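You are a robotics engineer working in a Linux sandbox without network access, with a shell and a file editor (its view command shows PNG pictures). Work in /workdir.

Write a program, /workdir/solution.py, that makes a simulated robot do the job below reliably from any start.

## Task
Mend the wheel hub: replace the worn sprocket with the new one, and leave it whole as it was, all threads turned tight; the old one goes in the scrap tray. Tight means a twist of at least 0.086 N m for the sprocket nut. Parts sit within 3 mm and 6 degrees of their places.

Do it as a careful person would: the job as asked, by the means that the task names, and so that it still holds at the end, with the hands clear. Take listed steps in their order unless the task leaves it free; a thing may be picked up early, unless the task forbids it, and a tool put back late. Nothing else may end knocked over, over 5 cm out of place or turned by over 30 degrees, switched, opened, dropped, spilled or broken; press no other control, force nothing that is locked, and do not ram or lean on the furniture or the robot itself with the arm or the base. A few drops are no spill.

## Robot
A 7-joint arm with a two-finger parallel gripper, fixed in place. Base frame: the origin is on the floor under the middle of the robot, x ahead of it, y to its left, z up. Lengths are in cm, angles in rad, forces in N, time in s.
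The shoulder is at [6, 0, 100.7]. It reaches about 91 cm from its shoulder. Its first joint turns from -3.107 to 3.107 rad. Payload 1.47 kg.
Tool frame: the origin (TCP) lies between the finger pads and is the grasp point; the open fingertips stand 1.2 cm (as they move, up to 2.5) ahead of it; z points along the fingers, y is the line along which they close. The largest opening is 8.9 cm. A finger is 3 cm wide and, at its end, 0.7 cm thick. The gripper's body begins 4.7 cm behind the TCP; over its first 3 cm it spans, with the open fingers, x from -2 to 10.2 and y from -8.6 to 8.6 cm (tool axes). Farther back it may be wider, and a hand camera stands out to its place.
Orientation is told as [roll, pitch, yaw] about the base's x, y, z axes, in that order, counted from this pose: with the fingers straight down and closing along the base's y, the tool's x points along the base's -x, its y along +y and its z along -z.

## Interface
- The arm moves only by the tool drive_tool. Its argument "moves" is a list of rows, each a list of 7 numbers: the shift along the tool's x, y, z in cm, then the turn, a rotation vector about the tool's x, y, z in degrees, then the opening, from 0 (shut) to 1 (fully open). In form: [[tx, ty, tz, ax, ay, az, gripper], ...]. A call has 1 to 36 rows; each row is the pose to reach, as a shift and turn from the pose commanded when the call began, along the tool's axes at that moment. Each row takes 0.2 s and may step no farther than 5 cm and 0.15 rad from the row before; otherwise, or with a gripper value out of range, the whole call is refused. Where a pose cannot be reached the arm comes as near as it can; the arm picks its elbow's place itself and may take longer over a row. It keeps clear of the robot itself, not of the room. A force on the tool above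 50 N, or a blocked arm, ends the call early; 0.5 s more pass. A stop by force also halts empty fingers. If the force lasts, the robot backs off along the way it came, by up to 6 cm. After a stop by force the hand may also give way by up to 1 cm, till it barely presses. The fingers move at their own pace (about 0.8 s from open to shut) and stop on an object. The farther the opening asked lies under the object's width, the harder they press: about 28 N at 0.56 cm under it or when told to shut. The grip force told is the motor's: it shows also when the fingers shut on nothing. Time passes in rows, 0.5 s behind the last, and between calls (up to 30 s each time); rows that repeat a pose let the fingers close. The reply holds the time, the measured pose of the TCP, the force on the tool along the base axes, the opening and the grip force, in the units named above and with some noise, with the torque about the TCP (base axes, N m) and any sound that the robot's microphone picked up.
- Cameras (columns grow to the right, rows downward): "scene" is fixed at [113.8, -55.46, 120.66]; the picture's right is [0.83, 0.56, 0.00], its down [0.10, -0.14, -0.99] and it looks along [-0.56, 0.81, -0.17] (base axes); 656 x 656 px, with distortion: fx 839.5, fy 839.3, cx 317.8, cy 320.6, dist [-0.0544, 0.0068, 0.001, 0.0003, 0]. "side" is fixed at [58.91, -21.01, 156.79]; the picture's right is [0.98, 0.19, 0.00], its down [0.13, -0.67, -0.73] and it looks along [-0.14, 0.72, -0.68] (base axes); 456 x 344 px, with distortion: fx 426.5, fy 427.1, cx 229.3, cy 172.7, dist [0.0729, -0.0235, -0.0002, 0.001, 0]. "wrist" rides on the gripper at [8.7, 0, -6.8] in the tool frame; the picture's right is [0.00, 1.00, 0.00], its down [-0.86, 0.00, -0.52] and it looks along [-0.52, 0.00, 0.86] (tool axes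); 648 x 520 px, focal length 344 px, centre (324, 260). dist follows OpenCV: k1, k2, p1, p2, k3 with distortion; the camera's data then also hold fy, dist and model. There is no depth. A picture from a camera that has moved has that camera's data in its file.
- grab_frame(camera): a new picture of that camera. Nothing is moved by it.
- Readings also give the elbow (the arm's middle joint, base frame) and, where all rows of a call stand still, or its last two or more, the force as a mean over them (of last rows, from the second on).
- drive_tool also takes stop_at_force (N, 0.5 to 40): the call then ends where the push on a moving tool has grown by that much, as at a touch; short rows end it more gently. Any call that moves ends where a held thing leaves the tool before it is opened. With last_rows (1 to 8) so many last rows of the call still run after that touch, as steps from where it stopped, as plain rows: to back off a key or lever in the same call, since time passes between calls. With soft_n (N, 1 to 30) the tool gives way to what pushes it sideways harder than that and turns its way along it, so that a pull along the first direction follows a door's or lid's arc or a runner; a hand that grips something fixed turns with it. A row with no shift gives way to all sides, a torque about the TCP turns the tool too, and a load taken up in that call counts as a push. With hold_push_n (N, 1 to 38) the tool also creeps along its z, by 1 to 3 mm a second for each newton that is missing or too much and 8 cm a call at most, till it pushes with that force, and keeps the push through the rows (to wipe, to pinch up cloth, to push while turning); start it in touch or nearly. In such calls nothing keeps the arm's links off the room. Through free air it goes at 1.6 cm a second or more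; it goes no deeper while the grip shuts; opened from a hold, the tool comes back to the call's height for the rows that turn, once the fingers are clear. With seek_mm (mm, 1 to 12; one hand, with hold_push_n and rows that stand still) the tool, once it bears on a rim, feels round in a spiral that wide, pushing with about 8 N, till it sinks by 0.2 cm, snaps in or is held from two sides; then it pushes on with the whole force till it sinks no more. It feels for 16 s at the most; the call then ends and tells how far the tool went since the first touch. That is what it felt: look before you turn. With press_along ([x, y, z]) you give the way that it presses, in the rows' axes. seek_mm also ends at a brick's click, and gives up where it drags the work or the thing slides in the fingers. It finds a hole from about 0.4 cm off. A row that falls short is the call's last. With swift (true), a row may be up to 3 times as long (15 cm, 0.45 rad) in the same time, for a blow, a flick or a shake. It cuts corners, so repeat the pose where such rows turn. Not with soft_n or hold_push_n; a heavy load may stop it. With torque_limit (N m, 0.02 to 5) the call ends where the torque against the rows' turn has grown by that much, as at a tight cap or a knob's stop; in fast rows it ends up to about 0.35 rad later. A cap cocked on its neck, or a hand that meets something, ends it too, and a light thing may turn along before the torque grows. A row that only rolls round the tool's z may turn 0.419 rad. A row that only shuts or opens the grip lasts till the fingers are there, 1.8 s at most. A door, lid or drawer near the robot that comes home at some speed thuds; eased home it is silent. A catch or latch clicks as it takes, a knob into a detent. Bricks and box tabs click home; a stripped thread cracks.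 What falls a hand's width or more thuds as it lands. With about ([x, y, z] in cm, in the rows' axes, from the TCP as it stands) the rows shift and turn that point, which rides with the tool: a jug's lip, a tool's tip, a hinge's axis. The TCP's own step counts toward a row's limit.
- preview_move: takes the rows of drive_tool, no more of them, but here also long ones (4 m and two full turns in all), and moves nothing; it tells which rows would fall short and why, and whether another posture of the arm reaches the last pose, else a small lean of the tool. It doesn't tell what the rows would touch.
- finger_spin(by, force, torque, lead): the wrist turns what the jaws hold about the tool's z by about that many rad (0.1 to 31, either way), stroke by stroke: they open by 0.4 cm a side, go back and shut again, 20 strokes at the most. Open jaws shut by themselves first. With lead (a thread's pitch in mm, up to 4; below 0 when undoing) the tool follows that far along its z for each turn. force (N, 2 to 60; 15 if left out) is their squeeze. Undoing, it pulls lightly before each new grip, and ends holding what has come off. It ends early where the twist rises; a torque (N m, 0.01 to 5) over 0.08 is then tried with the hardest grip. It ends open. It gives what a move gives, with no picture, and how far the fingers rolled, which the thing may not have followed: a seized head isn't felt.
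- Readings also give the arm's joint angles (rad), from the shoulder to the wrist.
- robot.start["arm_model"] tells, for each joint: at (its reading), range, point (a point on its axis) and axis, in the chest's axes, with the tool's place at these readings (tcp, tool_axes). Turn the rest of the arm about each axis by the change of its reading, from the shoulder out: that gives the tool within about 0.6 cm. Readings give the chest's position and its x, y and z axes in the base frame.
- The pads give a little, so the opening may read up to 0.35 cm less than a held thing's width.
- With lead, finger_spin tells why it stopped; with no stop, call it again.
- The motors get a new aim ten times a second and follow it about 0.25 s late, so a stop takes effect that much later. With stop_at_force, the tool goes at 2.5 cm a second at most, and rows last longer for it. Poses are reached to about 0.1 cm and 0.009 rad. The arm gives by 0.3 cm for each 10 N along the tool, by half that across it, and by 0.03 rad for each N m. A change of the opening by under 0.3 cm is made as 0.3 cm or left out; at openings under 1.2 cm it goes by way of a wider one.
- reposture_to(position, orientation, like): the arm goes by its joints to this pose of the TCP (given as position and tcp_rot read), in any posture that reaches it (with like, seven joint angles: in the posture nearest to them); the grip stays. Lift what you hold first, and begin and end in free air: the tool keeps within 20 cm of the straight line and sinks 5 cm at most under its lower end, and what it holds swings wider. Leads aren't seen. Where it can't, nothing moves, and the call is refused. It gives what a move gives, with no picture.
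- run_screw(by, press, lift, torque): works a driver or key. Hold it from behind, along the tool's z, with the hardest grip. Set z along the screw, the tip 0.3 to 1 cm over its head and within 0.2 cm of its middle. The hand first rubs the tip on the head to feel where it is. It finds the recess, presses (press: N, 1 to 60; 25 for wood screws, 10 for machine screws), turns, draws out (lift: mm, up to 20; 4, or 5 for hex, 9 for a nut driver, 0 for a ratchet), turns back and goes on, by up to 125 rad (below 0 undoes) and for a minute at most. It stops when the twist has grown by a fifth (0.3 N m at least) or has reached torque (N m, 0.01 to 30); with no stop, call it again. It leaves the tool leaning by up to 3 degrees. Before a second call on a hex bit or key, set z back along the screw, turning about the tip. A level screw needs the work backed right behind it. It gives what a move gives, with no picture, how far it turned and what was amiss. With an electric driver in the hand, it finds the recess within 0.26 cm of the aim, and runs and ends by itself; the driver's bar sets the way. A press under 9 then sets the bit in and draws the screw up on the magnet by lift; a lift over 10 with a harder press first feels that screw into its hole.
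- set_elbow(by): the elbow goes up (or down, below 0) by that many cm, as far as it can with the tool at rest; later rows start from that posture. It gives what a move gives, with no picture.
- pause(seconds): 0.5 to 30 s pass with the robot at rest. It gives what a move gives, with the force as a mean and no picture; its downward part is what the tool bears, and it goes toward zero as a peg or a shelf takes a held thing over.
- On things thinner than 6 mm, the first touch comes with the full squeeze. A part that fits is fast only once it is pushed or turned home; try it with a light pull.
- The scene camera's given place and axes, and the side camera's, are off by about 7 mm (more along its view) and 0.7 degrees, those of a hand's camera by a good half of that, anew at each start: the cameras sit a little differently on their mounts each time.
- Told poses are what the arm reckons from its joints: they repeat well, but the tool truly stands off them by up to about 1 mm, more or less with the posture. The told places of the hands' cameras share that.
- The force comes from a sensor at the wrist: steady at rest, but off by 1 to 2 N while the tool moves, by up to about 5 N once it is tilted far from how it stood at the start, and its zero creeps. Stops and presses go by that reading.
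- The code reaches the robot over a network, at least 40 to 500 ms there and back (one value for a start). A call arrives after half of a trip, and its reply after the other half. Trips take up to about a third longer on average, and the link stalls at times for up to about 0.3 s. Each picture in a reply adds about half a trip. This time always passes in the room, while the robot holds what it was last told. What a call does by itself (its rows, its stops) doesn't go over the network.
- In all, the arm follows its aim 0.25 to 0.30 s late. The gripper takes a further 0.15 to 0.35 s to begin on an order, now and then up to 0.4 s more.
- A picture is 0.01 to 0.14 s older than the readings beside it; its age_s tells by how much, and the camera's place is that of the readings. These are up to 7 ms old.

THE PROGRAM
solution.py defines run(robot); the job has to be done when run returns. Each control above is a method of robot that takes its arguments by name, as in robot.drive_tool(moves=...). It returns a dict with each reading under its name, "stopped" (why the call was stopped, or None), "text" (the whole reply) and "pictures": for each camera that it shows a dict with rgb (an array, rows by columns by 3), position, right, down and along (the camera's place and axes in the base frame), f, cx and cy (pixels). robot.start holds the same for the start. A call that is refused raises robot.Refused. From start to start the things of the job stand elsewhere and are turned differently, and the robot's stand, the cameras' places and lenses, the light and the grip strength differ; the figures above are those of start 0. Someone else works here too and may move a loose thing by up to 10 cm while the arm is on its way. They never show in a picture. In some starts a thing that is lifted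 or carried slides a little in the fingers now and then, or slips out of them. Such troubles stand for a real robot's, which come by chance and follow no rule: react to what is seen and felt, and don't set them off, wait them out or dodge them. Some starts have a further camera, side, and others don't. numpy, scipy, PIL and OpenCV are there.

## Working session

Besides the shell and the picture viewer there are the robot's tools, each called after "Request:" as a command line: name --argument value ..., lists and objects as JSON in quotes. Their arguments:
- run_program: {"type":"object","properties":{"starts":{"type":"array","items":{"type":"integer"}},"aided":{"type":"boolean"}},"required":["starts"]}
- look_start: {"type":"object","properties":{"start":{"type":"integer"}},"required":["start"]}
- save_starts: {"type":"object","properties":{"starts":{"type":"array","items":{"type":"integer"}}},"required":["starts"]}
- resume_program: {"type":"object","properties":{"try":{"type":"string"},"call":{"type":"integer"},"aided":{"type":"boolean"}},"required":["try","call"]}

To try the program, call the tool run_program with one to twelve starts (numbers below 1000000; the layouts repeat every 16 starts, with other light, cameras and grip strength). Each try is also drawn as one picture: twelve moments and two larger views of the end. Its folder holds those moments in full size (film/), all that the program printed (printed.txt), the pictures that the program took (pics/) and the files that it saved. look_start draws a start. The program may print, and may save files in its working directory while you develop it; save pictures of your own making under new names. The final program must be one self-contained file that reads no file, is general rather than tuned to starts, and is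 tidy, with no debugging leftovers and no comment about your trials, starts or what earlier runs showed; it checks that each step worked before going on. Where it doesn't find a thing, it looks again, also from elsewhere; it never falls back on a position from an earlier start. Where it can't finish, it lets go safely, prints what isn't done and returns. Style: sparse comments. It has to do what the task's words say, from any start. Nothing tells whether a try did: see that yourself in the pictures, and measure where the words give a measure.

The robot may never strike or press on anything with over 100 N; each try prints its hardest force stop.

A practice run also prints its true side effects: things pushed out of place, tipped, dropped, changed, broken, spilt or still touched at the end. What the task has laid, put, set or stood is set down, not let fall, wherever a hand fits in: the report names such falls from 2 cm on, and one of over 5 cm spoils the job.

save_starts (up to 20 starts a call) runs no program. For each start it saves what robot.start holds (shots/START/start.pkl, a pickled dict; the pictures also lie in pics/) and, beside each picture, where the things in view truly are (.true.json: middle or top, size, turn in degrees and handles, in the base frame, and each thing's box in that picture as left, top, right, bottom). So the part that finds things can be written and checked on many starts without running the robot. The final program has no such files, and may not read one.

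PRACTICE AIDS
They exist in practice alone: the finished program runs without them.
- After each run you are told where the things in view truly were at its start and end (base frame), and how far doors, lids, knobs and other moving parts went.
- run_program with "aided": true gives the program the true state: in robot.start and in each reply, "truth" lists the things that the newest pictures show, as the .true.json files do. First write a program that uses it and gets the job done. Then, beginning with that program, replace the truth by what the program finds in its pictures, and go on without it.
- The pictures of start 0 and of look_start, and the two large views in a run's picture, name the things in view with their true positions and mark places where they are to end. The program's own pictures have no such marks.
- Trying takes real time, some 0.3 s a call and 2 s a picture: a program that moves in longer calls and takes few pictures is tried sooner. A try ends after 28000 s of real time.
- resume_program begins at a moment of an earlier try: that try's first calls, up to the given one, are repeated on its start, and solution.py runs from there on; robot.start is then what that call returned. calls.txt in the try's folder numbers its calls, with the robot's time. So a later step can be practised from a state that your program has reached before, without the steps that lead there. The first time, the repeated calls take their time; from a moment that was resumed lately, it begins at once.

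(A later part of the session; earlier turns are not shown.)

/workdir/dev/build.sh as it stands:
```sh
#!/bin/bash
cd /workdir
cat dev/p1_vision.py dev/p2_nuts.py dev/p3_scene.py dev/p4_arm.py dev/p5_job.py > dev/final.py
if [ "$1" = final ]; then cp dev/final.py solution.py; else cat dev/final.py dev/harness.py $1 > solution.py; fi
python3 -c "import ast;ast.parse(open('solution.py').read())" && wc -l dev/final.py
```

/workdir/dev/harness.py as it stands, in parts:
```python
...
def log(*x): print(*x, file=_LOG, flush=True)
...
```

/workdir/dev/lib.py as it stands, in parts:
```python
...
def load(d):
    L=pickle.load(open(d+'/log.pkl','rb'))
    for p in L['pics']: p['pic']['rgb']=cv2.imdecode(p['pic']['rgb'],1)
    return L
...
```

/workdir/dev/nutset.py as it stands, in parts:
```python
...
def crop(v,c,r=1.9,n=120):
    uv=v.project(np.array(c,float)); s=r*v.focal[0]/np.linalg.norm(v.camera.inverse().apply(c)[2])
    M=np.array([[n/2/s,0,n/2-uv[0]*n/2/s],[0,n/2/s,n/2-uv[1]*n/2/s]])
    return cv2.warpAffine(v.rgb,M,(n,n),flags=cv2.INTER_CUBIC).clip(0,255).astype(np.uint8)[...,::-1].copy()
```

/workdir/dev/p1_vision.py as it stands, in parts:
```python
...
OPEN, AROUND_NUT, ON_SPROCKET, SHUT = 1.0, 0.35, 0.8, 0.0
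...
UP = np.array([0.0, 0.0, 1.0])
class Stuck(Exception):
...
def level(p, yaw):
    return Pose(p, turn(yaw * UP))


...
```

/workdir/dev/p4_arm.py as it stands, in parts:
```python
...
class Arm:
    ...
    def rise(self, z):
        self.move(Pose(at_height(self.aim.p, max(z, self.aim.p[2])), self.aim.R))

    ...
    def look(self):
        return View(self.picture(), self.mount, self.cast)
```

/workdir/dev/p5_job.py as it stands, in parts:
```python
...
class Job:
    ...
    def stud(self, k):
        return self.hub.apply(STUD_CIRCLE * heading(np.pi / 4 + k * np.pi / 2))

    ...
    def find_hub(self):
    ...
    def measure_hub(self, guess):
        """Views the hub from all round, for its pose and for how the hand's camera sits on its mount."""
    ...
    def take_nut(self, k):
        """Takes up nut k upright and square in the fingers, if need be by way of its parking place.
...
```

View /workdir/runs/023_start311/film.png

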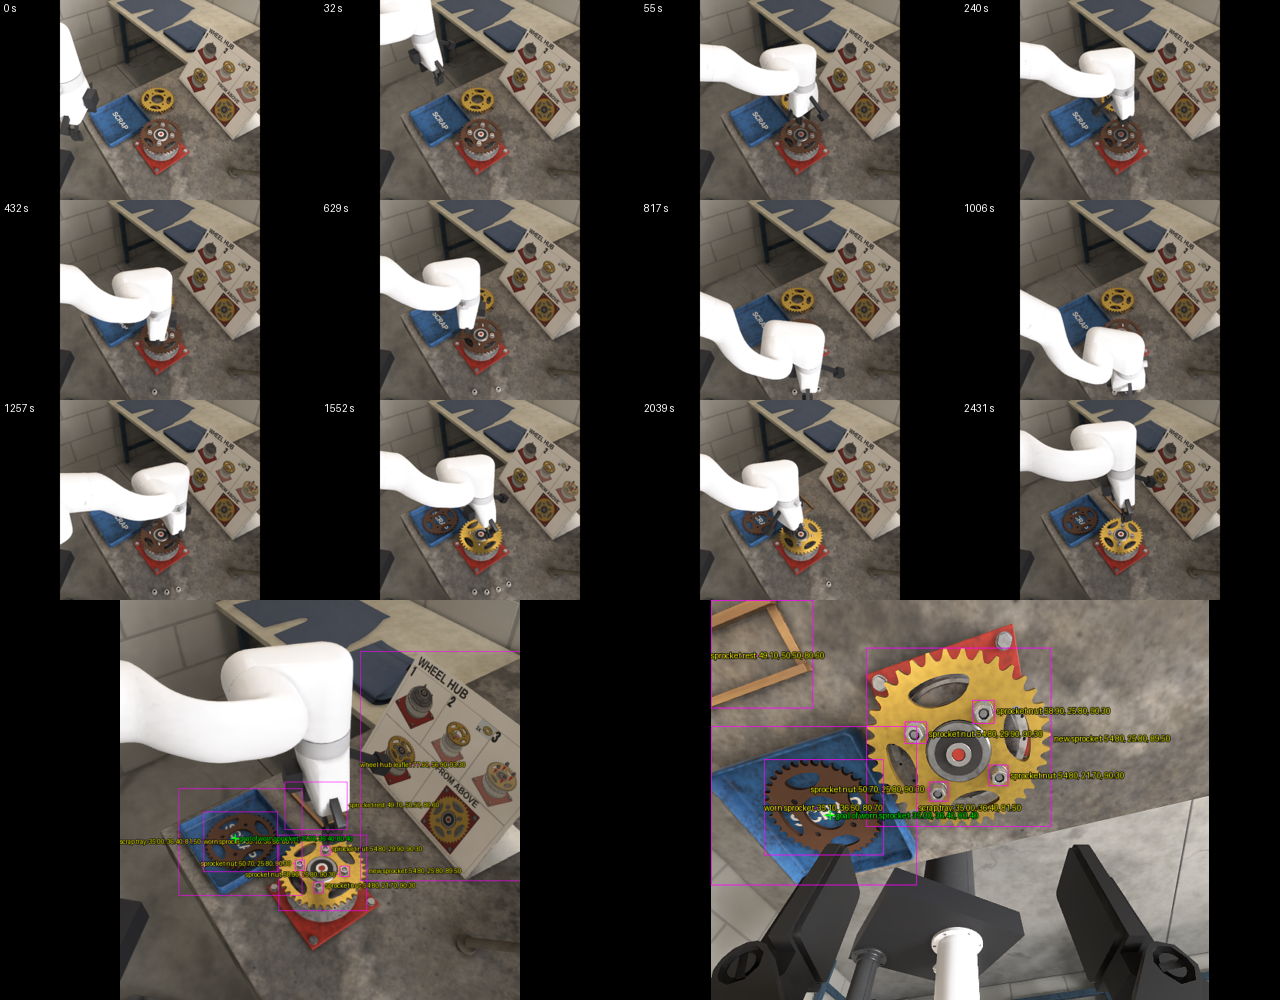

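```bash
cd /workdir && ls runs/023_start311/pics | grep png | sed -n '20,110p' | tr '\n' ' '; awk '$2>780 && $2<1260 && $4!="drive_tool"' runs/023_start311/calls.txt | awk '{printf "%s:%s:%s ", $1,$2,substr($4,1,1)}'
```

```text
043_wrist.png 046_wrist.png 070_wrist.png 091_wrist.png 107_wrist.png 109_wrist.png 111_wrist.png 113_wrist.png 115_wrist.png 117_wrist.png 119_wrist.png 123_wrist.png 127_wrist.png 131_wrist.png 136_wrist.png 153_wrist.png 155_wrist.png 159_wrist.png 163_wrist.png 167_wrist.png 173_wrist.png 188_wrist.png 190_wrist.png 194_wrist.png 199_wrist.png 203_wrist.png 208_wrist.png 223_wrist.png 225_wrist.png 229_wrist.png 233_wrist.png 237_wrist.png 242_wrist.png 258_wrist.png 260_wrist.png 264_wrist.png 268_wrist.png 272_wrist.png 277_wrist.png 292_wrist.png 294_wrist.png 298_wrist.png 302_wrist.png 306_wrist.png 311_wrist.png 326_wrist.png 328_wrist.png 332_wrist.png 336_wrist.png 340_wrist.png 345_wrist.png 360_wrist.png 362_wrist.png 366_wrist.png 370_wrist.png 374_wrist.png 379_wrist.png 394_wrist.png 396_wrist.png 400_wrist.png 404_wrist.png 408_wrist.png 413_wrist.png 427_wrist.png 429_wrist.png 431_wrist.png 434_wrist.png 437_wrist.png 441_wrist.png 445_wrist.png 450_wrist.png 454_wrist.png 465_wrist.png 468_wrist.png 484_wrist.png 486_wrist.png 489_wrist.png 491_wrist.png 494_wrist.png 498_wrist.png 502_wrist.png 508_wrist.png 512_wrist.png 522_wrist.png 525_wrist.png 527_wrist.png 529_wrist.png 532_wrist.png 538_wrist.png 542_wrist.png 548_wrist.png 179:780.7:g 184:791.0:g 198:817.1:g 200:818.6:g 204:824.0:g 208:829.2:g 212:834.5:g 217:844.0:g 232:871.3:g 234:872.8:g 238:878.2:g 242:883.4:g 246:888.7:g 251:898.3:g 265:924.9:g 267:926.3:g 271:931.7:g 275:936.9:g 279:942.2:g 284:952.0:g 298:978.2:g 300:979.6:g 304:985.0:g 308:990.2:g 312:995.5:g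 317:1005.2:g 331:1031.2:g 333:1032.7:g 337:1038.0:g 341:1043.3:g 345:1048.5:g 350:1058.1:g 364:1084.1:g 366:1085.6:g 370:1091.1:g 374:1096.5:g 378:1101.7:g 383:1111.2:g 396:1132.4:g 398:1134.2:g 400:1135.9:g 403:1138.5:g 406:1142.9:g 410:1147.3:g 414:1151.8:g 419:1160.6:g 423:1166.9:g 433:1183.7:g 436:1187.5:g 439:1256.5:f 
```

```bash
cd /workdir && python3 - <<'E'
from PIL import Image, ImageDraw
ids=[91,107,109,111,113,115,117,119,123,136,153,173,188,208,223,242,258,277,292,311,326,345,360,379,394,413,427,429,431,434,450,454,465,468,484]
W,H=230,185
m=Image.new('RGB',(7*W,5*H))
for n,i in enumerate(ids):
    im=Image.open(f'runs/023_start311/pics/{i:03d}_wrist.png').convert('RGB').crop((174,110,474,350)).resize((W,H))
    ImageDraw.Draw(im).text((3,3),str(i),fill=(255,255,0))
    m.paste(im,((n%7)*W,(n//7)*H))
m.save('/tmp/m.png')
E
```

```text
(no output)
```

View /tmp/m.png

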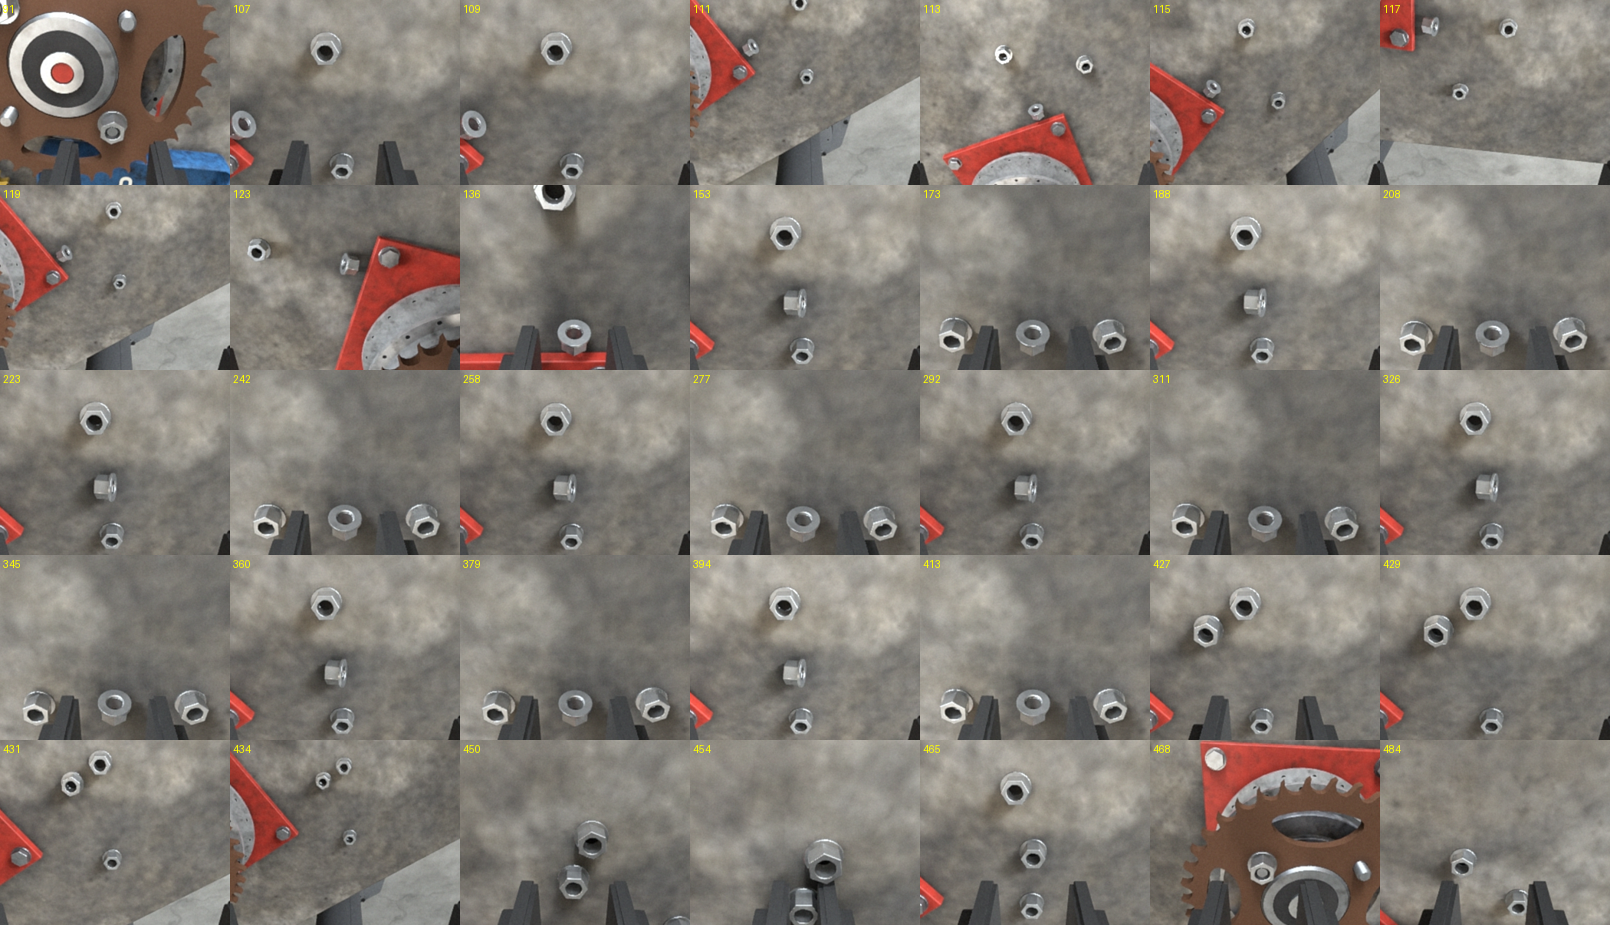

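```bash
cd /workdir && cp solution.py dev/final_023.py && dev/build.sh && cat dev/x_rec.py dev/x_drop.py dev/show.sh dev/brief.sh dev/pics.py
```

```text
1253 dev/final.py

def _exp(robot):
    job = Job(robot); arm = job.arm
    job.survey()
    rng = np.random.default_rng(int(abs(job.hub.p[0] * 1e5)))
    job.nuts = {k: job.stud(k) + 0.5 * UP for k in range(4)}
    k = min(range(4), key=lambda k: apart(job.stud(k), job.parking[1]))
    job.straddle(k, -1.2); job.unscrew()
    away = heading(np.array(np.arctan2(*(job.parking[3] + job.parking[2] - 2 * job.hub.p)[1::-1])))
    n = 0
    while robot.last['clock'] < 800:
        n += 1
        r = rng.choice([12.5, 15, 18, 21])
        spot = at_height(job.hub.p + r * away, job.bench) + np.r_[rng.uniform(-2, 2, 2), 0]
        h = rng.uniform(4.5, 7) if r > 14 else 13
        job.travel(downward(spot + h * UP, pitch=rng.uniform(0.9, 1.1) if r > 14 else 0.8))
        arm.jaws(AROUND_NUT); job.nuts[k] = arm.pose.apply([0, 0, NUT_GRASP]); arm.shift(3 * UP)
        log('DROP', n, spot, h)
        try: job.take_nut(k); log('RECOVERED', n)
        except Slipped: log('SLIPPED'); arm.jaws(AROUND_NUT); job.take_nut(k)
    job.park_nut(k); job.parked_nut(k)
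    job.pick_sprocket('new'); job.held_sprocket(); arm.lower(job.bench, 4); arm.jaws(OPEN)
    arm.rise(job.top + 12)
_run = _exp

def _truth(job):
    return job.robot.pics[-1]['truth'] or []
def _loose(job, known):
    c = [t for t in _truth(job) if t['name'] == 'sprocket nut' and not any(np.linalg.norm(np.array(t['centre']) - p) < 0.4 for p in known)]
    return c[0] if c else None
def _exp(robot):
    job = Job(robot); arm = job.arm
    job.survey()
    rng = np.random.default_rng(int(abs(job.hub.p[0] * 1e5)))
    known = [job.stud(k) + 0.5 * UP for k in range(4)]
    pose = nearest_turn(job.hub, azimuth(job.hub.p))
    job.travel(pose * downward(2 * UP, 0)); arm.reach(pose * downward(2 * UP, 0), 0.06)
    arm.lower(job.top - 1.5); log('DEPTH', arm.pose.p[2] - job.top); arm.shift(5 * UP)
    order = sorted(range(4), key=lambda k: apart(job.stud(k), job.parking[1]))
    n = 0
    for k in order:
        job.straddle(k, -1.2); job.unscrew(); known[k] = np.zeros(3)
        while n < 12:
            n += 1
            spot = job.parking[1 + n % 2]; h = rng.uniform(3, 12.7); moving = n % 3 == 0
            if moving:
                a = downward(at_height(job.stud(k), job.top + 5.5)); job.travel(a)
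                b = at_height(spot, job.top + 5.5); first = rng.integers(0, 4)
                rows = [[*(arm.aim.R.T @ ((b - arm.aim.p) * t)).tolist(), 0, 0, 0, 0.0 if i < first else 0.35] for i, t in enumerate([.2, .4, .6, .8, 1, 1, 1])]
                arm.read(robot.drive_tool(moves=rows))
            else:
                job.travel(downward(spot + (h + 2.8) * UP))
            arm.jaws(OPEN)
            job.look_at(spot, 20); t = _loose(job, known)
            if not t:
                job.look_at(job.hub.p, 16); t = _loose(job, known)
            log('DROP', n, 'moving' if moving else round(h, 1), spot, t)
            if not t: break
            p = np.array(t['centre'])
            low = apart(p, job.hub.p) > 13 or p[2] > job.top
            job.look_at(p, 16)
            f0 = job.facing_at(p)
            for f in (0, 1.0, -1.0): job.look_at(p, 10 if low else 14, f0 + f)
            if not low or job.room_at(p) < 3:
                known.append(p); break
            arm.opening = 0.36
            job.look_at(p, 4.6, f0)
            arm.lower(p[2] + 1.9, step=0.2)
            if not arm.grasp(SHUT, 0.8, 2.0):
                arm.jaws(OPEN); arm.shift(4 * UP); arm.look(); t = _loose(job, known); known.append(np.array(t['centre']) if t else p); break
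            arm.shift(2 * UP, 0.5); arm.look()
        if n >= 12 or job.robot.last['clock'] > 800: break
    arm.rise(job.top + 12)
_run = _exp
#!/bin/bash
# show.sh run from to [width]
awk -v a=$2 -v b=$3 '{ if ($1 ~ /^[0-9]+$/) n=$1; if (n>=a && n<=b) print }' runs/$1/log.txt | sed -e "s/{'stop_at_force': \([0-9.]*\)}/feel\1/; s/stopped in //; s/travel\/travel/travel/; s/\/move / /; s/sprocket nut/nut/g" | cut -c1-${4:-200}
#!/bin/bash
grep -h "DROP\|RECOVERED\|SLIPPED\|== \(find_nut\|grip_nut\|park_nut\|parked_nut\)\|!!\|TRUTH.*nut" runs/$1/log.txt | sed -e 's/sprocket nut/nut/g; s/== //; s/^ *//; s/Pose(//g; s/  */ /g' | cut -c1-${2:-170}
import pickle, cv2, numpy as np, sys
d=pickle.load(open(f'runs/{sys.argv[1]}/log.pkl','rb'))
ims=[cv2.imdecode(d['pics'][int(i)]['pic']['rgb'],1)[:400,60:590,::-1] for i in sys.argv[2:]]
cv2.imwrite('/tmp/m.png',np.hstack(ims))
```

Request:
run_program --starts '[311,313,310,316]' --aided true

```text
start 311: the program ran to its end; ended at 1802 s after 336 calls; force stops 0; side effects: none; picture: runs/024_start311/film.png
truly, at the start (base frame, cm): new sprocket middle [49.1, 50.6, 81.5], turned 0.0 degrees; sprocket nut middle [58.9, 25.8, 90.3], turned -45.0 degrees; sprocket nut middle [54.8, 29.9, 90.3], turned -45.0 degrees; sprocket nut middle [50.7, 25.8, 90.3], turned -45.0 degrees; sprocket nut middle [54.8, 21.7, 90.3], turned -45.0 degrees; worn sprocket middle [54.8, 25.8, 89.5], turned -45.0 degrees; scrap tray top [35.0, 36.4, 80.4], turned -45.0 degrees; scrap tray middle [35.0, 36.4, 81.5], turned -45.0 degrees
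truly, at the end (base frame, cm): new sprocket middle [54.8, 25.8, 89.5], turned -45.0 degrees; sprocket nut middle [58.9, 25.8, 90.3], turned -130.0 degrees; sprocket nut middle [54.8, 29.9, 90.3], turned -126.0 degrees; sprocket nut middle [50.7, 25.8, 90.3], turned -127.0 degrees; sprocket nut middle [54.8, 21.7, 90.3], turned -132.0 degrees; worn sprocket middle [35.1, 36.3, 80.7], turned -45.0 degrees; scrap tray top [35.0, 36.4, 80.4], turned -45.0 degrees; scrap tray middle [35.0, 36.4, 81.5], turned -45.0 degrees; sprocket rest middle [49.1, 50.5, 80.6], turned -45.0 degrees; wheel hub leaflet middle [77.6, 56.9, 93.3], turned -52.0 degrees
The new sprocket is on, its nuts are tight, and the worn one lies in the scrap tray.

start 313: the program ran to its end; ended at 329 s after 92 calls; force stops 0; side effects: none; picture: runs/024_start313/film.png
truly, at the start (base frame, cm): new sprocket middle [60.5, 11.0, 81.5], turned -45.0 degrees; sprocket nut middle [49.9, -13.4, 90.3], turned -90.0 degrees; sprocket nut middle [49.9, -7.6, 90.3], turned -90.0 degrees; sprocket nut middle [44.1, -7.6, 90.3], turned -90.0 degrees; sprocket nut middle [44.1, -13.4, 90.3], turned -90.0 degrees; worn sprocket middle [47.0, -10.5, 89.5], turned -90.0 degrees; scrap tray top [40.5, 11.0, 80.4], turned -90.0 degrees
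truly, at the end (base frame, cm): new sprocket middle [60.5, 11.0, 81.5], turned -45.0 degrees; sprocket nut middle [49.9, -13.4, 90.3], turned -90.0 degrees; sprocket nut middle [32.9, -21.7, 80.5], turned -70.0 degrees; sprocket nut middle [44.1, -7.6, 90.3], turned -90.0 degrees; sprocket nut middle [44.1, -13.4, 90.3], turned -90.0 degrees; worn sprocket middle [47.0, -10.5, 89.5], turned -90.0 degrees; scrap tray top [40.5, 11.0, 80.4], turned -90.0 degrees; scrap tray middle [40.5, 11.0, 81.5], turned -90.0 degrees
Stopped: there is no bench under the nut. Not done: take the nuts off; lay the worn sprocket in the scrap tray; gather the nuts; put the new sprocket on the hub; run the nuts on; tighten the nuts; check the finished work.

start 310: the program ran to its end; ended at 1971 s after 356 calls; force stops 0; side effects: none; picture: runs/024_start310/film.png
truly, at the start (base frame, cm): new sprocket middle [49.1, 50.6, 81.5], turned 0.0 degrees; sprocket nut middle [58.9, 25.8, 90.3], turned -45.0 degrees; sprocket nut middle [54.8, 29.9, 90.3], turned -45.0 degrees; sprocket nut middle [50.7, 25.8, 90.3], turned -45.0 degrees; sprocket nut middle [54.8, 21.7, 90.3], turned -45.0 degrees; worn sprocket middle [54.8, 25.8, 89.5], turned -45.0 degrees; scrap tray top [35.0, 36.4, 80.4], turned -45.0 degrees; scrap tray middle [35.0, 36.4, 81.5], turned -45.0 degrees; sprocket rest middle [49.1, 50.6, 80.6], turned -45.0 degrees
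truly, at the end (base frame, cm): new sprocket middle [54.8, 25.9, 89.5], turned -45.0 degrees; sprocket nut middle [58.9, 25.8, 90.3], turned -134.0 degrees; sprocket nut middle [54.8, 29.9, 90.3], turned -125.0 degrees; sprocket nut middle [50.7, 25.8, 90.3], turned -127.0 degrees; sprocket nut middle [54.8, 21.7, 90.3], turned -132.0 degrees; worn sprocket middle [35.1, 36.6, 80.7], turned -45.0 degrees; scrap tray top [35.0, 36.4, 80.4], turned -45.0 degrees; scrap tray middle [35.0, 36.4, 81.5], turned -45.0 degrees; sprocket rest middle [49.2, 50.5, 80.6], turned -45.0 degrees; wheel hub leaflet middle [75.5, 57.2, 93.3], turned -39.0 degrees
The new sprocket is on, its nuts are tight, and the worn one lies in the scrap tray.

start 316: the program ran to its end; ended at 1908 s after 307 calls; force stops 0; side effects: none; picture: runs/024_start316/film.png
truly, at the start (base frame, cm): new sprocket middle [52.7, 54.1, 81.5], turned 0.0 degrees; sprocket nut middle [62.4, 29.4, 90.3], turned -45.0 degrees; sprocket nut middle [58.3, 33.5, 90.3], turned -45.0 degrees; sprocket nut middle [54.2, 29.4, 90.3], turned -45.0 degrees; sprocket nut middle [58.3, 25.3, 90.3], turned -45.0 degrees; worn sprocket middle [58.3, 29.4, 89.5], turned -45.0 degrees; scrap tray top [38.5, 40.0, 80.4], turned -45.0 degrees; scrap tray middle [38.5, 40.0, 81.5], turned -45.0 degrees
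truly, at the end (base frame, cm): new sprocket middle [58.4, 29.4, 89.5], turned -45.0 degrees; sprocket nut middle [62.4, 29.4, 90.3], turned -129.0 degrees; sprocket nut middle [58.3, 33.5, 90.3], turned -125.0 degrees; sprocket nut middle [54.2, 29.4, 90.3], turned -130.0 degrees; sprocket nut middle [58.3, 25.3, 90.3], turned -131.0 degrees; worn sprocket middle [38.6, 39.9, 80.7], turned -45.0 degrees; scrap tray top [38.5, 40.0, 80.4], turned -45.0 degrees; scrap tray middle [38.5, 40.0, 81.5], turned -45.0 degrees; sprocket rest middle [52.6, 54.1, 80.6], turned -45.0 degrees; wheel hub leaflet middle [80.9, 61.3, 93.3], turned -46.0 degrees
The new sprocket is on, its nuts are tight, and the worn one lies in the scrap tray.
```

```bash
cd /workdir && dev/show.sh 024_start313 44 92 230; tail -2 runs/024_start313/log.txt | cut -c1-400; for s in 310 311 316; do echo "--- $s"; grep -h "!!\|== \(find_nut\|start_nut.*False\|run_down.*False\|grip_nut.*None\|straddle.*False\)" runs/024_start$s/log.txt | cut -c1-170; done
```

```text
  44 f/unscrew/grasp/jaws t=239.7 p=[49.97, -7.62, 93.8] r=[0.002, 0.011, -0.707] F=[-0.41, 0.29, -0.14] Tz=-0.02 w=1.33 j7=-2.609    
  45 f/unscrew/shift t=242.1 p=[49.95, -7.61, 95.0] r=[0.002, 0.011, -0.707] F=[-0.2, 0.2, 0.0] Tz=-0.01 w=1.33 j7=-2.608 feel8   
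     == unscrew () -> None
  46 travel/reach t=245.5 p=[42.29, -15.17, 95.12] r=[-0.003, 0.004, -2.26] F=[-0.2, 0.0, -0.2] Tz=-0.02 w=1.33 j7=-1.251    
  47 travel/reach t=249.1 p=[34.51, -22.71, 95.2] r=[0.0, 0.0, 2.471] F=[-0.3, 0.4, 0.0] Tz=-0.01 w=0.0 j7=0.035  {'heard': 'thud'} {'heard': 'thud'} STOP row 13: the held thing left the tool
     !! park_nut (0,) Slipped('a part has slipped out of the fingers')
  48 remove_nuts/manage/jaws t=251.9 p=[34.52, -22.7, 95.21] r=[0.0, 0.0, 2.471] F=[-0.31, 0.11, 0.0] Tz=-0.02 w=3.07 j7=0.035    
  49 remove_nuts/manage/shift t=253.1 p=[34.49, -22.68, 98.25] r=[0.0, 0.002, 2.471] F=[-0.1, 0.1, 0.2] Tz=-0.01 w=3.07 j7=0.035    
  50 travel/reach t=254.9 p=[34.45, -22.59, 87.38] r=[0.0, 0.0, 2.471] F=[-0.5, 0.1, 0.1] Tz=-0.02 w=3.07 j7=0.03    
  51 PIC#18 f/parked_nut/look_at/look
        TRUTH nut [39.9, -28.8, 80.8] y-47.0 t103
         match_nut (0.09, Pose([ 34.249 -22.014  80.407], yaw 87.9, tilt 103.1))
     == parked_nut (0) -> None
  52 travel/reach t=257.5 p=[34.46, -22.6, 87.41] r=[0.0, 0.0, 2.471] F=[-0.3, 0.4, 0.1] Tz=-0.02 w=8.88 j7=0.03    
  53 PIC#19 f/parked_nut/look_at/look
         match_nut (0.10, Pose([ 34.214 -21.999  80.407], yaw 85.5, tilt 103.1))
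     == parked_nut (0) -> None
  54 travel/reach t=260.3 p=[34.56, -22.74, 102.94] r=[0.0, 0.002, 2.471] F=[-0.2, 0.1, 0.2] Tz=-0.01 w=8.88 j7=0.04    
  55 PIC#20 find_nut/leads/look_at/look
         match_nut (0.33, Pose([ 33.885 -21.7    92.91 ], yaw 176.9, tilt 103.1))
  56 travel/reach t=263.9 p=[33.83, -21.66, 98.87] r=[0.002, -0.002, 1.133] F=[-0.2, 0.1, 0.3] Tz=-0.01 w=8.88 j7=1.319    
  57 PIC#21 f/examine/look_at/look
  58 travel/reach t=266.9 p=[33.89, -21.73, 98.96] r=[0.001, -0.002, 2.182] F=[-0.1, -0.1, -0.1] Tz=-0.01 w=8.88 j7=0.321    
  59 PIC#22 f/examine/look_at/look
  60 travel/reach t=269.9 p=[33.9, -21.65, 98.9] r=[0.003, -0.002, -3.058] F=[-0.4, 0.3, 0.2] Tz=-0.01 w=8.88 j7=-0.653    
  61 PIC#23 f/examine/look_at/look
         match_nut (0.14, Pose([ 34.135 -21.02   92.83 ], yaw -8.5, tilt 103.1))
     == examine (0, [ 33.885 -21.7    92.91 ], view) -> (0.14, Pose([ 34.135 -21.02   92.83 ], yaw -8.5, tilt 103.1))
  62 travel/reach t=273.6 p=[39.88, -25.73, 101.64] r=[0.0, -0.003, 2.496] F=[-0.3, 0.0, -0.1] Tz=-0.01 w=8.88 j7=0.021    
  63 PIC#24 f/find_nut/leads/look
         new_specks ([ 40.368 -28.057  81.407], [51.368  2.843 81.407], [ 39.768 -26.657  81.407])
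  64 travel/reach t=276.2 p=[40.34, -28.09, 95.19] r=[0.002, 0.003, 2.156] F=[-0.2, -0.2, 0.1] Tz=-0.02 w=8.88 j7=0.314    
  65 travel/reach t=277.8 p=[40.32, -28.09, 87.4] r=[-0.005, 0.0, 2.156] F=[-0.1, 0.3, -0.2] Tz=-0.02 w=8.88 j7=0.286    
  66 PIC#25 f/examine/look_at/look
  67 travel/rise t=279.8 p=[40.38, -28.03, 95.31] r=[-0.005, 0.002, 2.157] F=[-0.4, 0.1, 0.4] Tz=-0.02 w=8.88 j7=0.307    
  68 travel/reach t=282.3 p=[40.37, -28.07, 95.21] r=[0.0, -0.002, -3.082] F=[-0.2, 0.0, 0.3] Tz=-0.02 w=8.88 j7=-0.73    
  69 travel/reach t=283.9 p=[40.4, -28.06, 87.37] r=[0.0, -0.002, -3.084] F=[-0.3, -0.1, 0.3] Tz=-0.01 w=8.88 j7=-0.75    
  70 PIC#26 f/examine/look_at/look
  71 travel/rise t=285.9 p=[40.4, -28.05, 95.22] r=[0.0, -0.002, -3.084] F=[-0.4, 0.1, -0.1] Tz=-0.02 w=8.88 j7=-0.728    
  72 travel/reach t=288.5 p=[40.39, -28.07, 95.21] r=[0.002, -0.002, -2.028] F=[-0.6, 0.0, 0.1] Tz=-0.02 w=8.88 j7=-1.78    
  73 travel/reach t=290.1 p=[40.33, -28.02, 87.4] r=[0.0, -0.002, -2.03] F=[0.0, 0.2, 0.5] Tz=-0.02 w=8.88 j7=-1.806    
  74 PIC#27 f/examine/look_at/look
         match_nut (0.42, Pose([ 39.938 -28.818  80.732], yaw -129.5, tilt 103.1))
     == examine (0, [ 40.368 -28.057  81.407], view) -> (0.42, Pose([ 39.938 -28.818  80.732], yaw -129.5, tilt 103.1))
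     == find_nut (0, ()) -> Pose([ 39.938 -28.818  80.732], yaw -129.5, tilt 103.1)
  75 travel/rise t=293.5 p=[40.37, -28.07, 95.14] r=[0.0, 0.004, -2.03] F=[-0.2, 0.0, 0.2] Tz=-0.02 w=3.11 j7=-1.782    
  76 travel/reach t=294.9 p=[40.28, -28.52, 95.26] r=[-0.002, 0.004, -2.258] F=[-0.3, 0.2, 0.0] Tz=-0.01 w=3.11 j7=-1.566    
  77 travel/reach t=296.5 p=[40.18, -28.44, 86.49] r=[0.002, 0.0, -2.266] F=[-0.3, 0.0, 0.4] Tz=-0.02 w=3.11 j7=-1.588    
  78 take_nut/f/grip_nut t=298.3 p=[40.2, -28.48, 84.47] r=[0.0, 0.0, -2.257] F=[-0.2, 0.1, 0.0] Tz=-0.02 w=3.11 j7=-1.609 feel4   
  79 PIC#28 take_nut/f/grip_nut/look
         match_nut (0.44, Pose([ 39.893 -28.773  80.732], yaw -130.5, tilt 103.1))
  80 f/grip_nut/reach t=299.9 p=[40.16, -28.4, 84.37] r=[0.0, 0.0, -2.257] F=[0.0, 0.2, 0.3] Tz=-0.03 w=3.11 j7=-1.609    
  81 take_nut/f/grip_nut t=302.9 p=[40.24, -28.44, 82.51] r=[0.0, 0.0, -2.257] F=[-0.1, 0.2, 0.4] Tz=-0.01 w=3.11 j7=-1.623 feel3   
  82 f/grip_nut/grasp/jaws t=305.7 p=[40.24, -28.44, 82.51] r=[0.0, 0.0, -2.265] F=[-0.14, 0.18, 0.14] Tz=-0.01 w=1.66 j7=-1.614    
     == grip_nut (Pose([ 39.938 -28.818  80.732], yaw -129.5, tilt 103.1), Pose([ 40.224 -28.471  82.512], yaw 50.5, tilt 180.0)) -> [-0.478 -0.054  1.778]
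  83 gather_nut/f/take_nut t=308.0 p=[40.21, -28.43, 83.71] r=[0.002, 0.0, -2.265] F=[-0.1, 0.3, 0.1] Tz=-0.03 w=1.66 j7=-1.606 feel10   
  84 gather_nut/f/take_nut t=309.6 p=[40.19, -28.46, 91.52] r=[0.002, 0.0, -2.256] F=[0.0, -0.2, 0.0] Tz=-0.02 w=1.66 j7=-1.574    
  85 travel/rise t=311.0 p=[40.2, -28.47, 95.23] r=[0.002, 0.0, -2.256] F=[-0.2, 0.1, 0.0] Tz=-0.02 w=1.66 j7=-1.562    
  86 travel/reach t=316.4 p=[32.82, -21.3, 95.21] r=[0.005, 1.079, 2.473] F=[-0.2, 0.5, -0.8] Tz=-0.06 w=1.66 j7=1.543    
  87 travel/reach t=318.2 p=[32.79, -21.28, 85.38] r=[0.009, 1.079, 2.477] F=[-0.3, 0.5, -1.1] Tz=-0.04 w=1.66 j7=1.895    
  88 park_nut/lower/shift t=320.6 p=[32.84, -21.31, 83.46] r=[0.004, 1.071, 2.471] F=[-0.4, 0.2, -1.1] Tz=-0.02 w=1.66 j7=1.566 feel3.0   
  89 park_nut/lower/shift t=322.4 p=[32.84, -21.3, 83.17] r=[0.005, 1.071, 2.473] F=[-0.2, 0.3, -0.9] Tz=-0.02 w=1.66 j7=1.613 feel3.0  {'out of reach, approached as far as the arm can': 'row 5 (row 5: joint 5 at its end (1 is at 
     !! park_nut (0,) Stuck('there is no bench under the nut')
     !! take_nut (0,) Stuck('there is no bench under the nut')
  90 withdraw/lower/shift t=323.8 p=[32.93, -21.37, 82.8] r=[0.0, 1.063, 2.468] F=[-0.6, 0.5, -1.0] Tz=-0.02 w=1.66 j7=1.614 feel4  {'out of reach, approached as far as the arm can': 'row 3 (row 3: joint 5 at its end (1 is at the 
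  91 withdraw/jaws t=326.6 p=[32.93, -21.37, 82.8] r=[0.0, 1.063, 2.468] F=[-0.57, 0.4, -0.95] Tz=0.01 w=3.07 j7=1.614    
  92 withdraw/rise t=329.2 p=[33.05, -21.31, 104.79] r=[-0.002, 1.063, 2.466] F=[-0.4, 0.2, -0.9] Tz=-0.01 w=3.07 j7=0.92    
wall 309.7282626628876 cpu 11.037110512 hub Pose([ 47.068 -10.457  89.707], yaw -0.0, tilt 0.0) parking [array([ 34.479, -22.614,  79.907]), array([ 37.73 , -25.257,  79.907]), array([ 41.515, -27.053,  79.907]), array([ 45.619, -
  92 withdraw/rise/move t=329.2 p=[33.05, -21.31, 104.79] r=[-0.002, 1.063, 2.466] F=[-0.4, 0.2, -0.9] Tz=-0.01 w=3.07 j7=0.92    
wall 309.7282626628876 cpu 11.037110512 hub Pose([ 47.068 -10.457  89.707], yaw -0.0, tilt 0.0) parking [array([ 34.479, -22.614,  79.907]), array([ 37.73 , -25.257,  79.907]), array([ 41.515, -27.053,  79.907]), array([ 45.619, -27.897,  79.907])]
--- 310
     !! park_nut (1,) Slipped('a part has slipped out of the fingers')
     == find_nut (1, ()) -> Pose([65.216  6.671 80.499], yaw 35.0, tilt 0.0)
--- 311
     !! pick_sprocket ('worn',) Slipped('a part has slipped out of the fingers')
--- 316
```

```bash
cd /workdir && grep "^  89 \|^  90 " runs/024_start313/log.txt | cut -c150-900; tail -1 runs/024_start311/log.txt | cut -c1-400; grep -h "^wall" runs/022_*/log.txt runs/024_*/log.txt | python3 -c "
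import sys,re,numpy as np
for l in sys.stdin:
    a=[list(map(float,m.split(','))) for m in re.findall(r'array\(\[(.*?)\]\)',l)]
    print([round(float(np.hypot(p[0]-6,p[1])),1) for p in a])
"; sed -n '160,200p' runs/023_start311/calls.txt | awk '{printf "%s:%s:%s ", $1,$2,substr($4,1,1)}'; python3 - <<'E'
import pickle
d=pickle.load(open('/workdir/shots/0/start.pkl','rb'))
for j in d['arm_model']['joints'] if isinstance(d['arm_model'],dict) and 'joints' in d['arm_model'] else [d['arm_model']]: print(j)
E
```

```text
 3.0}  {'out of reach, approached as far as the arm can': 'row 5 (row 5: joint 5 at its end (1 is at the shoulder); short by 0.3 cm and 0.017 rad)'} 
}  {'out of reach, approached as far as the arm can': 'row 3 (row 3: joint 5 at its end (1 is at the shoulder); short by 0.5 cm and 0.0 rad)'} 
wall 1709.2903234958649 cpu 15.127404018 hub Pose([54.804 25.797 89.788], yaw 44.8, tilt 0.0) parking [array([55.414,  8.307, 79.988]), array([59.554,  8.954, 79.988]), array([63.422, 10.566, 79.988]), array([66.795, 13.051, 79.988])]
[54.2, 58.4, 62.5, 66.4]
[57.1, 61.3, 65.4, 69.1]
[39.7, 43.8, 47.8, 51.5]
[47.3, 51.5, 55.5, 59.1]
[54.3, 58.4, 62.6, 66.4]
[43.3, 47.4, 51.3, 54.8]
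[37.6, 41.8, 45.8, 49.5]
[56.5, 60.6, 64.6, 68.1]
[50.1, 54.3, 58.4, 62.2]
[50.1, 54.3, 58.4, 62.2]
[36.4, 40.6, 44.6, 48.5]
[54.2, 58.4, 62.5, 66.3]
160:755.7:d 161:757.2:d 162:758.8:d 163:762.0:d 164:763.4:d 165:763.4:g 166:764.8:d 167:764.9:g 168:766.0:d 169:768.8:d 170:770.2:d 171:770.3:g 172:771.7:d 173:774.1:d 174:775.5:d 175:775.5:g 176:776.9:d 177:779.3:d 178:780.7:d 179:780.7:g 180:783.5:d 181:787.7:d 182:789.2:d 183:791.0:d 184:791.0:g 185:792.1:d 186:794.7:d 187:797.3:d 188:799.5:d 189:800.9:d 190:802.2:d 191:804.0:d 192:806.8:d 193:809.3:d 194:810.9:d 195:812.5:d 196:815.7:d 197:817.1:d 198:817.1:g 199:818.5:d 200:818.6:g {'at': [1.33151, 0.00105, 0.00471, 1.40272, 0.00017, 1.7359, -1.80729], 'range': [[-3.05433, 3.05433], [-2.02458, 2.05949], [-3.05433, 3.05433], [-0.05236, 3.15905], [-3.05433, 3.05433], [-1.65806, 3.10669], [-3.05433, 3.05433]], 'point': [[6.0, 0.0, 0.0], [6.0, 0.0, 0.0], [6.01, 0.03, 29.3], [7.23, 5.14, 29.29], [14.78, 36.73, 42.63], [14.78, 36.73, 42.63], [16.55, 44.14, 32.94]], 'axis': [[0.0, 0.0, 1.0], [-0.9715, 0.237, 0.0], [0.0003, 0.0011, 1.0], [-0.9726, 0.2325, 0.0], [0.2292, 0.9591, 0.1662], [-0.9726, 0.2324, 0.0002], [0.0002, 0.0018, -1.0]], 'slides': [False, False, False, False, False, False, False], 'tcp': [16.55, 44.17, 17.96], 'tool_axes': [[-1.0, -0.0019, -0.0002], [-0.0019, 1.0, 0.0018], [0.0002, 0.0018, -1.0]]}
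```

```bash
cd /workdir && cat > dev/x_tip311.py <<'E'

def _nuts(robot):
    return '; '.join(f"{t['centre']} y{t['yaw']} t{t['tilt']}" for t in robot.pics[-1]['truth'] or [] if t['name'] == 'sprocket nut' and t['centre'][2] < 89)
def _exp(robot):
    job = Job(robot); arm = job.arm
    arm.rise(100); arm.jaws(OPEN)
    job.measure_hub(job.find_hub() if 0 else level([54.804, 25.797, 89.788], np.radians(44.8)))
    job.parking = [np.array(p) for p in ([55.414, 8.307, 79.988], [59.554, 8.954, 79.988], [63.422, 10.566, 79.988], [66.795, 13.051, 79.988])]
    job.nuts = {k: job.parking[k] + 0.5 * UP for k in range(3)}; job.nuts[3] = job.stud(3) + 0.5 * UP
    rows = [[0, 0, -3, 0, 0, 0, 1], [10, 0, -3, 0, 30, 0, 1], [100, 0, -3, 0, 30, 0, 1]]
    log('PREVIEW', {k: v for k, v in robot._r.preview_move(moves=rows).items() if k != 'truth'})
    log('PREVIEW', {k: v for k, v in robot._r.preview_move(moves=rows[:1]).items() if k != 'truth'})
    lower, jaws = Arm.lower, Arm.jaws
    def lower2(self, *a, **k):
        self.look(); log('   NUTS', _nuts(robot)); r = lower(self, *a, **k); return r
    def jaws2(self, *a, **k):
        self.look(); log('   NUTS', _nuts(robot)); r = jaws(self, *a, **k); self.look(); log('   NUTS', _nuts(robot)); return r
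    Arm.lower, Arm.jaws = lower2, jaws2
    park, n = Job.park_nut, [0]
    def park2(self, *a):
        park(self, *a); n[0] += 1
        if n[0] >= 3: raise Stuck('enough')
    Job.park_nut = park2
    job.take_nut(1)
_run = _exp
E
dev/build.sh dev/x_tip311.py
```

```text
1253 dev/final.py
```

Request:
resume_program --try "023_start311" --call 164 --aided true

```text
start 311: the program ran to its end; ended at 946 s after 134 calls; force stops 0; side effects: none; picture: runs/025_start311/film.png
truly, at the start (base frame, cm): new sprocket middle [49.1, 50.6, 81.5], turned 0.0 degrees; sprocket nut middle [58.9, 25.8, 90.3], turned -45.0 degrees; sprocket nut middle [54.8, 29.9, 90.3], turned -45.0 degrees; sprocket nut middle [50.7, 25.8, 90.3], turned -45.0 degrees; sprocket nut middle [54.8, 21.7, 90.3], turned -45.0 degrees; worn sprocket middle [54.8, 25.8, 89.5], turned -45.0 degrees; scrap tray top [35.0, 36.4, 80.4], turned -45.0 degrees; scrap tray middle [35.0, 36.4, 81.5], turned -45.0 degrees
truly, at the end (base frame, cm): new sprocket middle [49.1, 50.6, 81.5], turned 0.0 degrees; sprocket nut middle [58.9, 25.8, 90.3], turned -45.0 degrees; sprocket nut middle [55.5, 8.4, 80.5], turned 159.0 degrees; sprocket nut middle [59.5, 9.5, 80.8], turned 21.0 degrees; sprocket nut middle [63.4, 10.6, 80.5], turned -140.0 degrees; worn sprocket middle [54.8, 25.8, 89.5], turned -45.0 degrees; scrap tray top [35.0, 36.4, 80.4], turned -45.0 degrees; scrap tray middle [35.0, 36.4, 81.5], turned -45.0 degrees; sprocket rest middle [49.1, 50.6, 80.6], turned -45.0 degrees
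ut(k, pitch, roll)
    ~~~~~~~~~~~~~^^^^^^^^^^^^^^^^
  File "solution.py", line 1344, in park2
    if n[0] >= 3: raise Stuck('enough')
                  ^^^^^^^^^^^^^^^^^^^^^
<run_path>.Stuck: enough
```

```bash
cd /workdir && grep PREVIEW runs/025_start311/log.txt | cut -c1-900; dev/show.sh 025_start311 30 84 190 | grep -v "TRUTH\|examine\|travel/r"
```

```text
PREVIEW {'stopped': None, 'text': 'would fall short: row 3 (row 3: the arm is stretched; short by 61.0 cm and 0.0 rad; no clear posture reaches the last pose from here)', 'would fall short': 'row 3 (row 3: the arm is stretched; short by 61.0 cm and 0.0 rad; no clear posture reaches the last pose from here)', 'pictures': {}}
PREVIEW {'stopped': None, 'text': 'every row is in reach', 'every row is in reach': '', 'pictures': {}}
         match_nut (0.49, Pose([59.487  9.435 80.723], yaw -76.0, tilt 103.1))
     == find_nut (1, ()) -> Pose([59.487  9.435 80.723], yaw -76.0, tilt 103.1)
  37 take_nut/f/grip_nut t=818.1 p=[59.6, 9.0, 84.5] r=[0.0, 0.004, 1.814] F=[0.5, 0.0, 0.5] Tz=0.02 w=3.11 j7=1.536 feel4   
  38 PIC#12 take_nut/f/grip_nut/look
         match_nut (0.63, Pose([59.502  9.435 80.723], yaw -80.5, tilt 103.1))
  39 f/grip_nut/reach t=819.2 p=[59.61, 9.0, 84.31] r=[0.0, 0.004, 1.814] F=[0.4, -0.2, 0.4] Tz=0.02 w=3.11 j7=1.536    
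  40 take_nut/f/grip_nut t=822.0 p=[59.62, 8.99, 82.53] r=[0.0, 0.004, 1.814] F=[0.4, 0.1, 0.3] Tz=0.02 w=3.11 j7=1.538 feel3   
  41 PIC#13 grip_nut/grasp/jaws2/look
   NUTS [55.5, 8.4, 80.5] y159.0 t0; [59.5, 9.5, 80.8] y20.0 t103; [63.4, 10.6, 80.5] y-140.0 t0
  42 grip_nut/grasp/jaws2/jaws t=824.5 p=[59.63, 8.99, 82.55] r=[0.0, 0.004, 1.814] F=[0.51, -0.05, 0.37] Tz=0.02 w=1.68 j7=1.538    
  43 PIC#14 grip_nut/grasp/jaws2/look
   NUTS [55.5, 8.4, 80.5] y159.0 t0; [59.5, 9.5, 80.8] y22.0 t102; [63.4, 10.6, 80.5] y-140.0 t0
     == grip_nut (Pose([59.487  9.435 80.723], yaw -76.0, tilt 103.1), Pose([59.596  8.998 82.503], yaw -76.0, tilt 180.0)) -> [-0.47   0.017  1.825]
  44 f/take_nut t=826.8 p=[59.61, 8.96, 83.72] r=[0.0, 0.004, 1.814] F=[0.4, -0.3, 0.5] Tz=0.01 w=1.68 j7=1.536 feel10   
  45 f/take_nut t=828.2 p=[59.59, 8.98, 91.54] r=[0.0, 0.004, 1.814] F=[0.6, -0.1, 0.3] Tz=0.01 w=1.68 j7=1.522    
  47 PIC#15 f/park_nut/lower2/look
   NUTS [55.5, 8.4, 80.5] y159.0 t0; [59.4, 9.5, 83.6] y21.0 t101; [63.4, 10.6, 80.5] y-140.0 t0
  48 lower2/lower/shift t=831.6 p=[59.57, 8.96, 83.41] r=[0.0, -0.005, 1.805] F=[0.2, -0.5, 0.6] Tz=0.02 w=1.68 j7=1.531 feel3.0   
  49 PIC#16 f/park_nut/lower2/look
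   NUTS [55.5, 8.4, 80.5] y159.0 t0; [59.5, 9.5, 81.6] y21.0 t101; [63.4, 10.6, 80.5] y-140.0 t0
  50 lower2/lower/shift t=834.8 p=[59.57, 8.96, 82.53] r=[0.0, -0.005, 1.805] F=[0.3, -0.4, 1.0] Tz=0.02 w=1.68 j7=1.531 feel3.0   STOP row 12: TOUCH
  51 PIC#17 f/park_nut/jaws2/look
   NUTS [55.5, 8.4, 80.5] y159.0 t0; [59.4, 9.5, 80.8] y21.0 t101; [63.4, 10.6, 80.5] y-140.0 t0
  52 f/park_nut/jaws2/jaws t=837.5 p=[59.57, 8.96, 82.53] r=[-0.002, -0.005, 1.805] F=[0.34, -0.5, 0.48] Tz=0.02 w=3.08 j7=1.531    
  53 PIC#18 f/park_nut/jaws2/look
   NUTS [55.5, 8.4, 80.5] y159.0 t0; [59.5, 9.5, 80.8] y22.0 t103; [63.4, 10.6, 80.5] y-140.0 t0
  54 f/park_nut/shift t=839.1 p=[59.54, 8.97, 85.53] r=[-0.002, -0.005, 1.805] F=[0.2, -0.1, 0.1] Tz=0.01 w=3.08 j7=1.525    
     == park_nut (1, 0.00, -3.14) -> None
  58 PIC#19 f/parked_nut/look_at/look
         match_nut (0.46, Pose([59.469  9.499 80.488], yaw -76.0, tilt 103.1))
     == parked_nut (1) -> None
  60 PIC#20 find_nut/leads/look_at/look
         match_nut (0.44, Pose([59.284  9.454 80.488], yaw -71.9, tilt 103.1))
         match_nut (0.51, Pose([59.473  9.466 80.783], yaw -74.0, tilt 103.1))
     == find_nut (1, ()) -> Pose([59.473  9.466 80.783], yaw -74.0, tilt 103.1)
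  76 take_nut/f/grip_nut t=872.2 p=[59.63, 9.01, 84.53] r=[0.002, 0.002, 1.852] F=[0.4, -0.6, 0.3] Tz=0.03 w=3.08 j7=1.478 feel4   
  77 PIC#24 take_nut/f/grip_nut/look
         match_nut (0.60, Pose([59.503  9.421 80.783], yaw -74.0, tilt 103.1))
  78 f/grip_nut/reach t=873.3 p=[59.67, 9.0, 84.35] r=[0.002, 0.002, 1.852] F=[0.1, -0.5, 0.5] Tz=0.02 w=3.08 j7=1.478    
  79 take_nut/f/grip_nut t=876.1 p=[59.67, 9.04, 82.58] r=[0.002, 0.002, 1.852] F=[0.5, -0.3, 0.6] Tz=0.02 w=3.08 j7=1.496 feel3   
  80 PIC#25 grip_nut/grasp/jaws2/look
   NUTS [55.5, 8.4, 80.5] y159.0 t0; [59.5, 9.5, 80.8] y22.0 t103; [63.4, 10.6, 80.5] y-140.0 t0
  81 grip_nut/grasp/jaws2/jaws t=878.8 p=[59.64, 9.04, 82.57] r=[-0.002, 0.002, 1.848] F=[0.36, -0.23, 0.3] Tz=0.02 w=1.68 j7=1.499    
  82 PIC#26 grip_nut/grasp/jaws2/look
   NUTS [55.5, 8.4, 80.5] y159.0 t0; [59.5, 9.6, 80.8] y23.0 t103; [63.4, 10.6, 80.5] y-140.0 t0
     == grip_nut (Pose([59.473  9.466 80.783], yaw -74.0, tilt 103.1), Pose([59.597  9.033 82.563], yaw -74.0, tilt 180.0)) -> [-0.408  0.031  1.786]
  83 f/take_nut t=880.9 p=[59.58, 9.04, 83.8] r=[-0.003, 0.002, 1.848] F=[0.4, -0.3, -0.1] Tz=0.02 w=1.68 j7=1.496 feel10   
  84 f/take_nut t=882.2 p=[59.62, 9.02, 91.57] r=[-0.002, 0.002, 1.848] F=[0.5, -0.6, -0.1] Tz=0.03 w=1.68 j7=1.484    
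```

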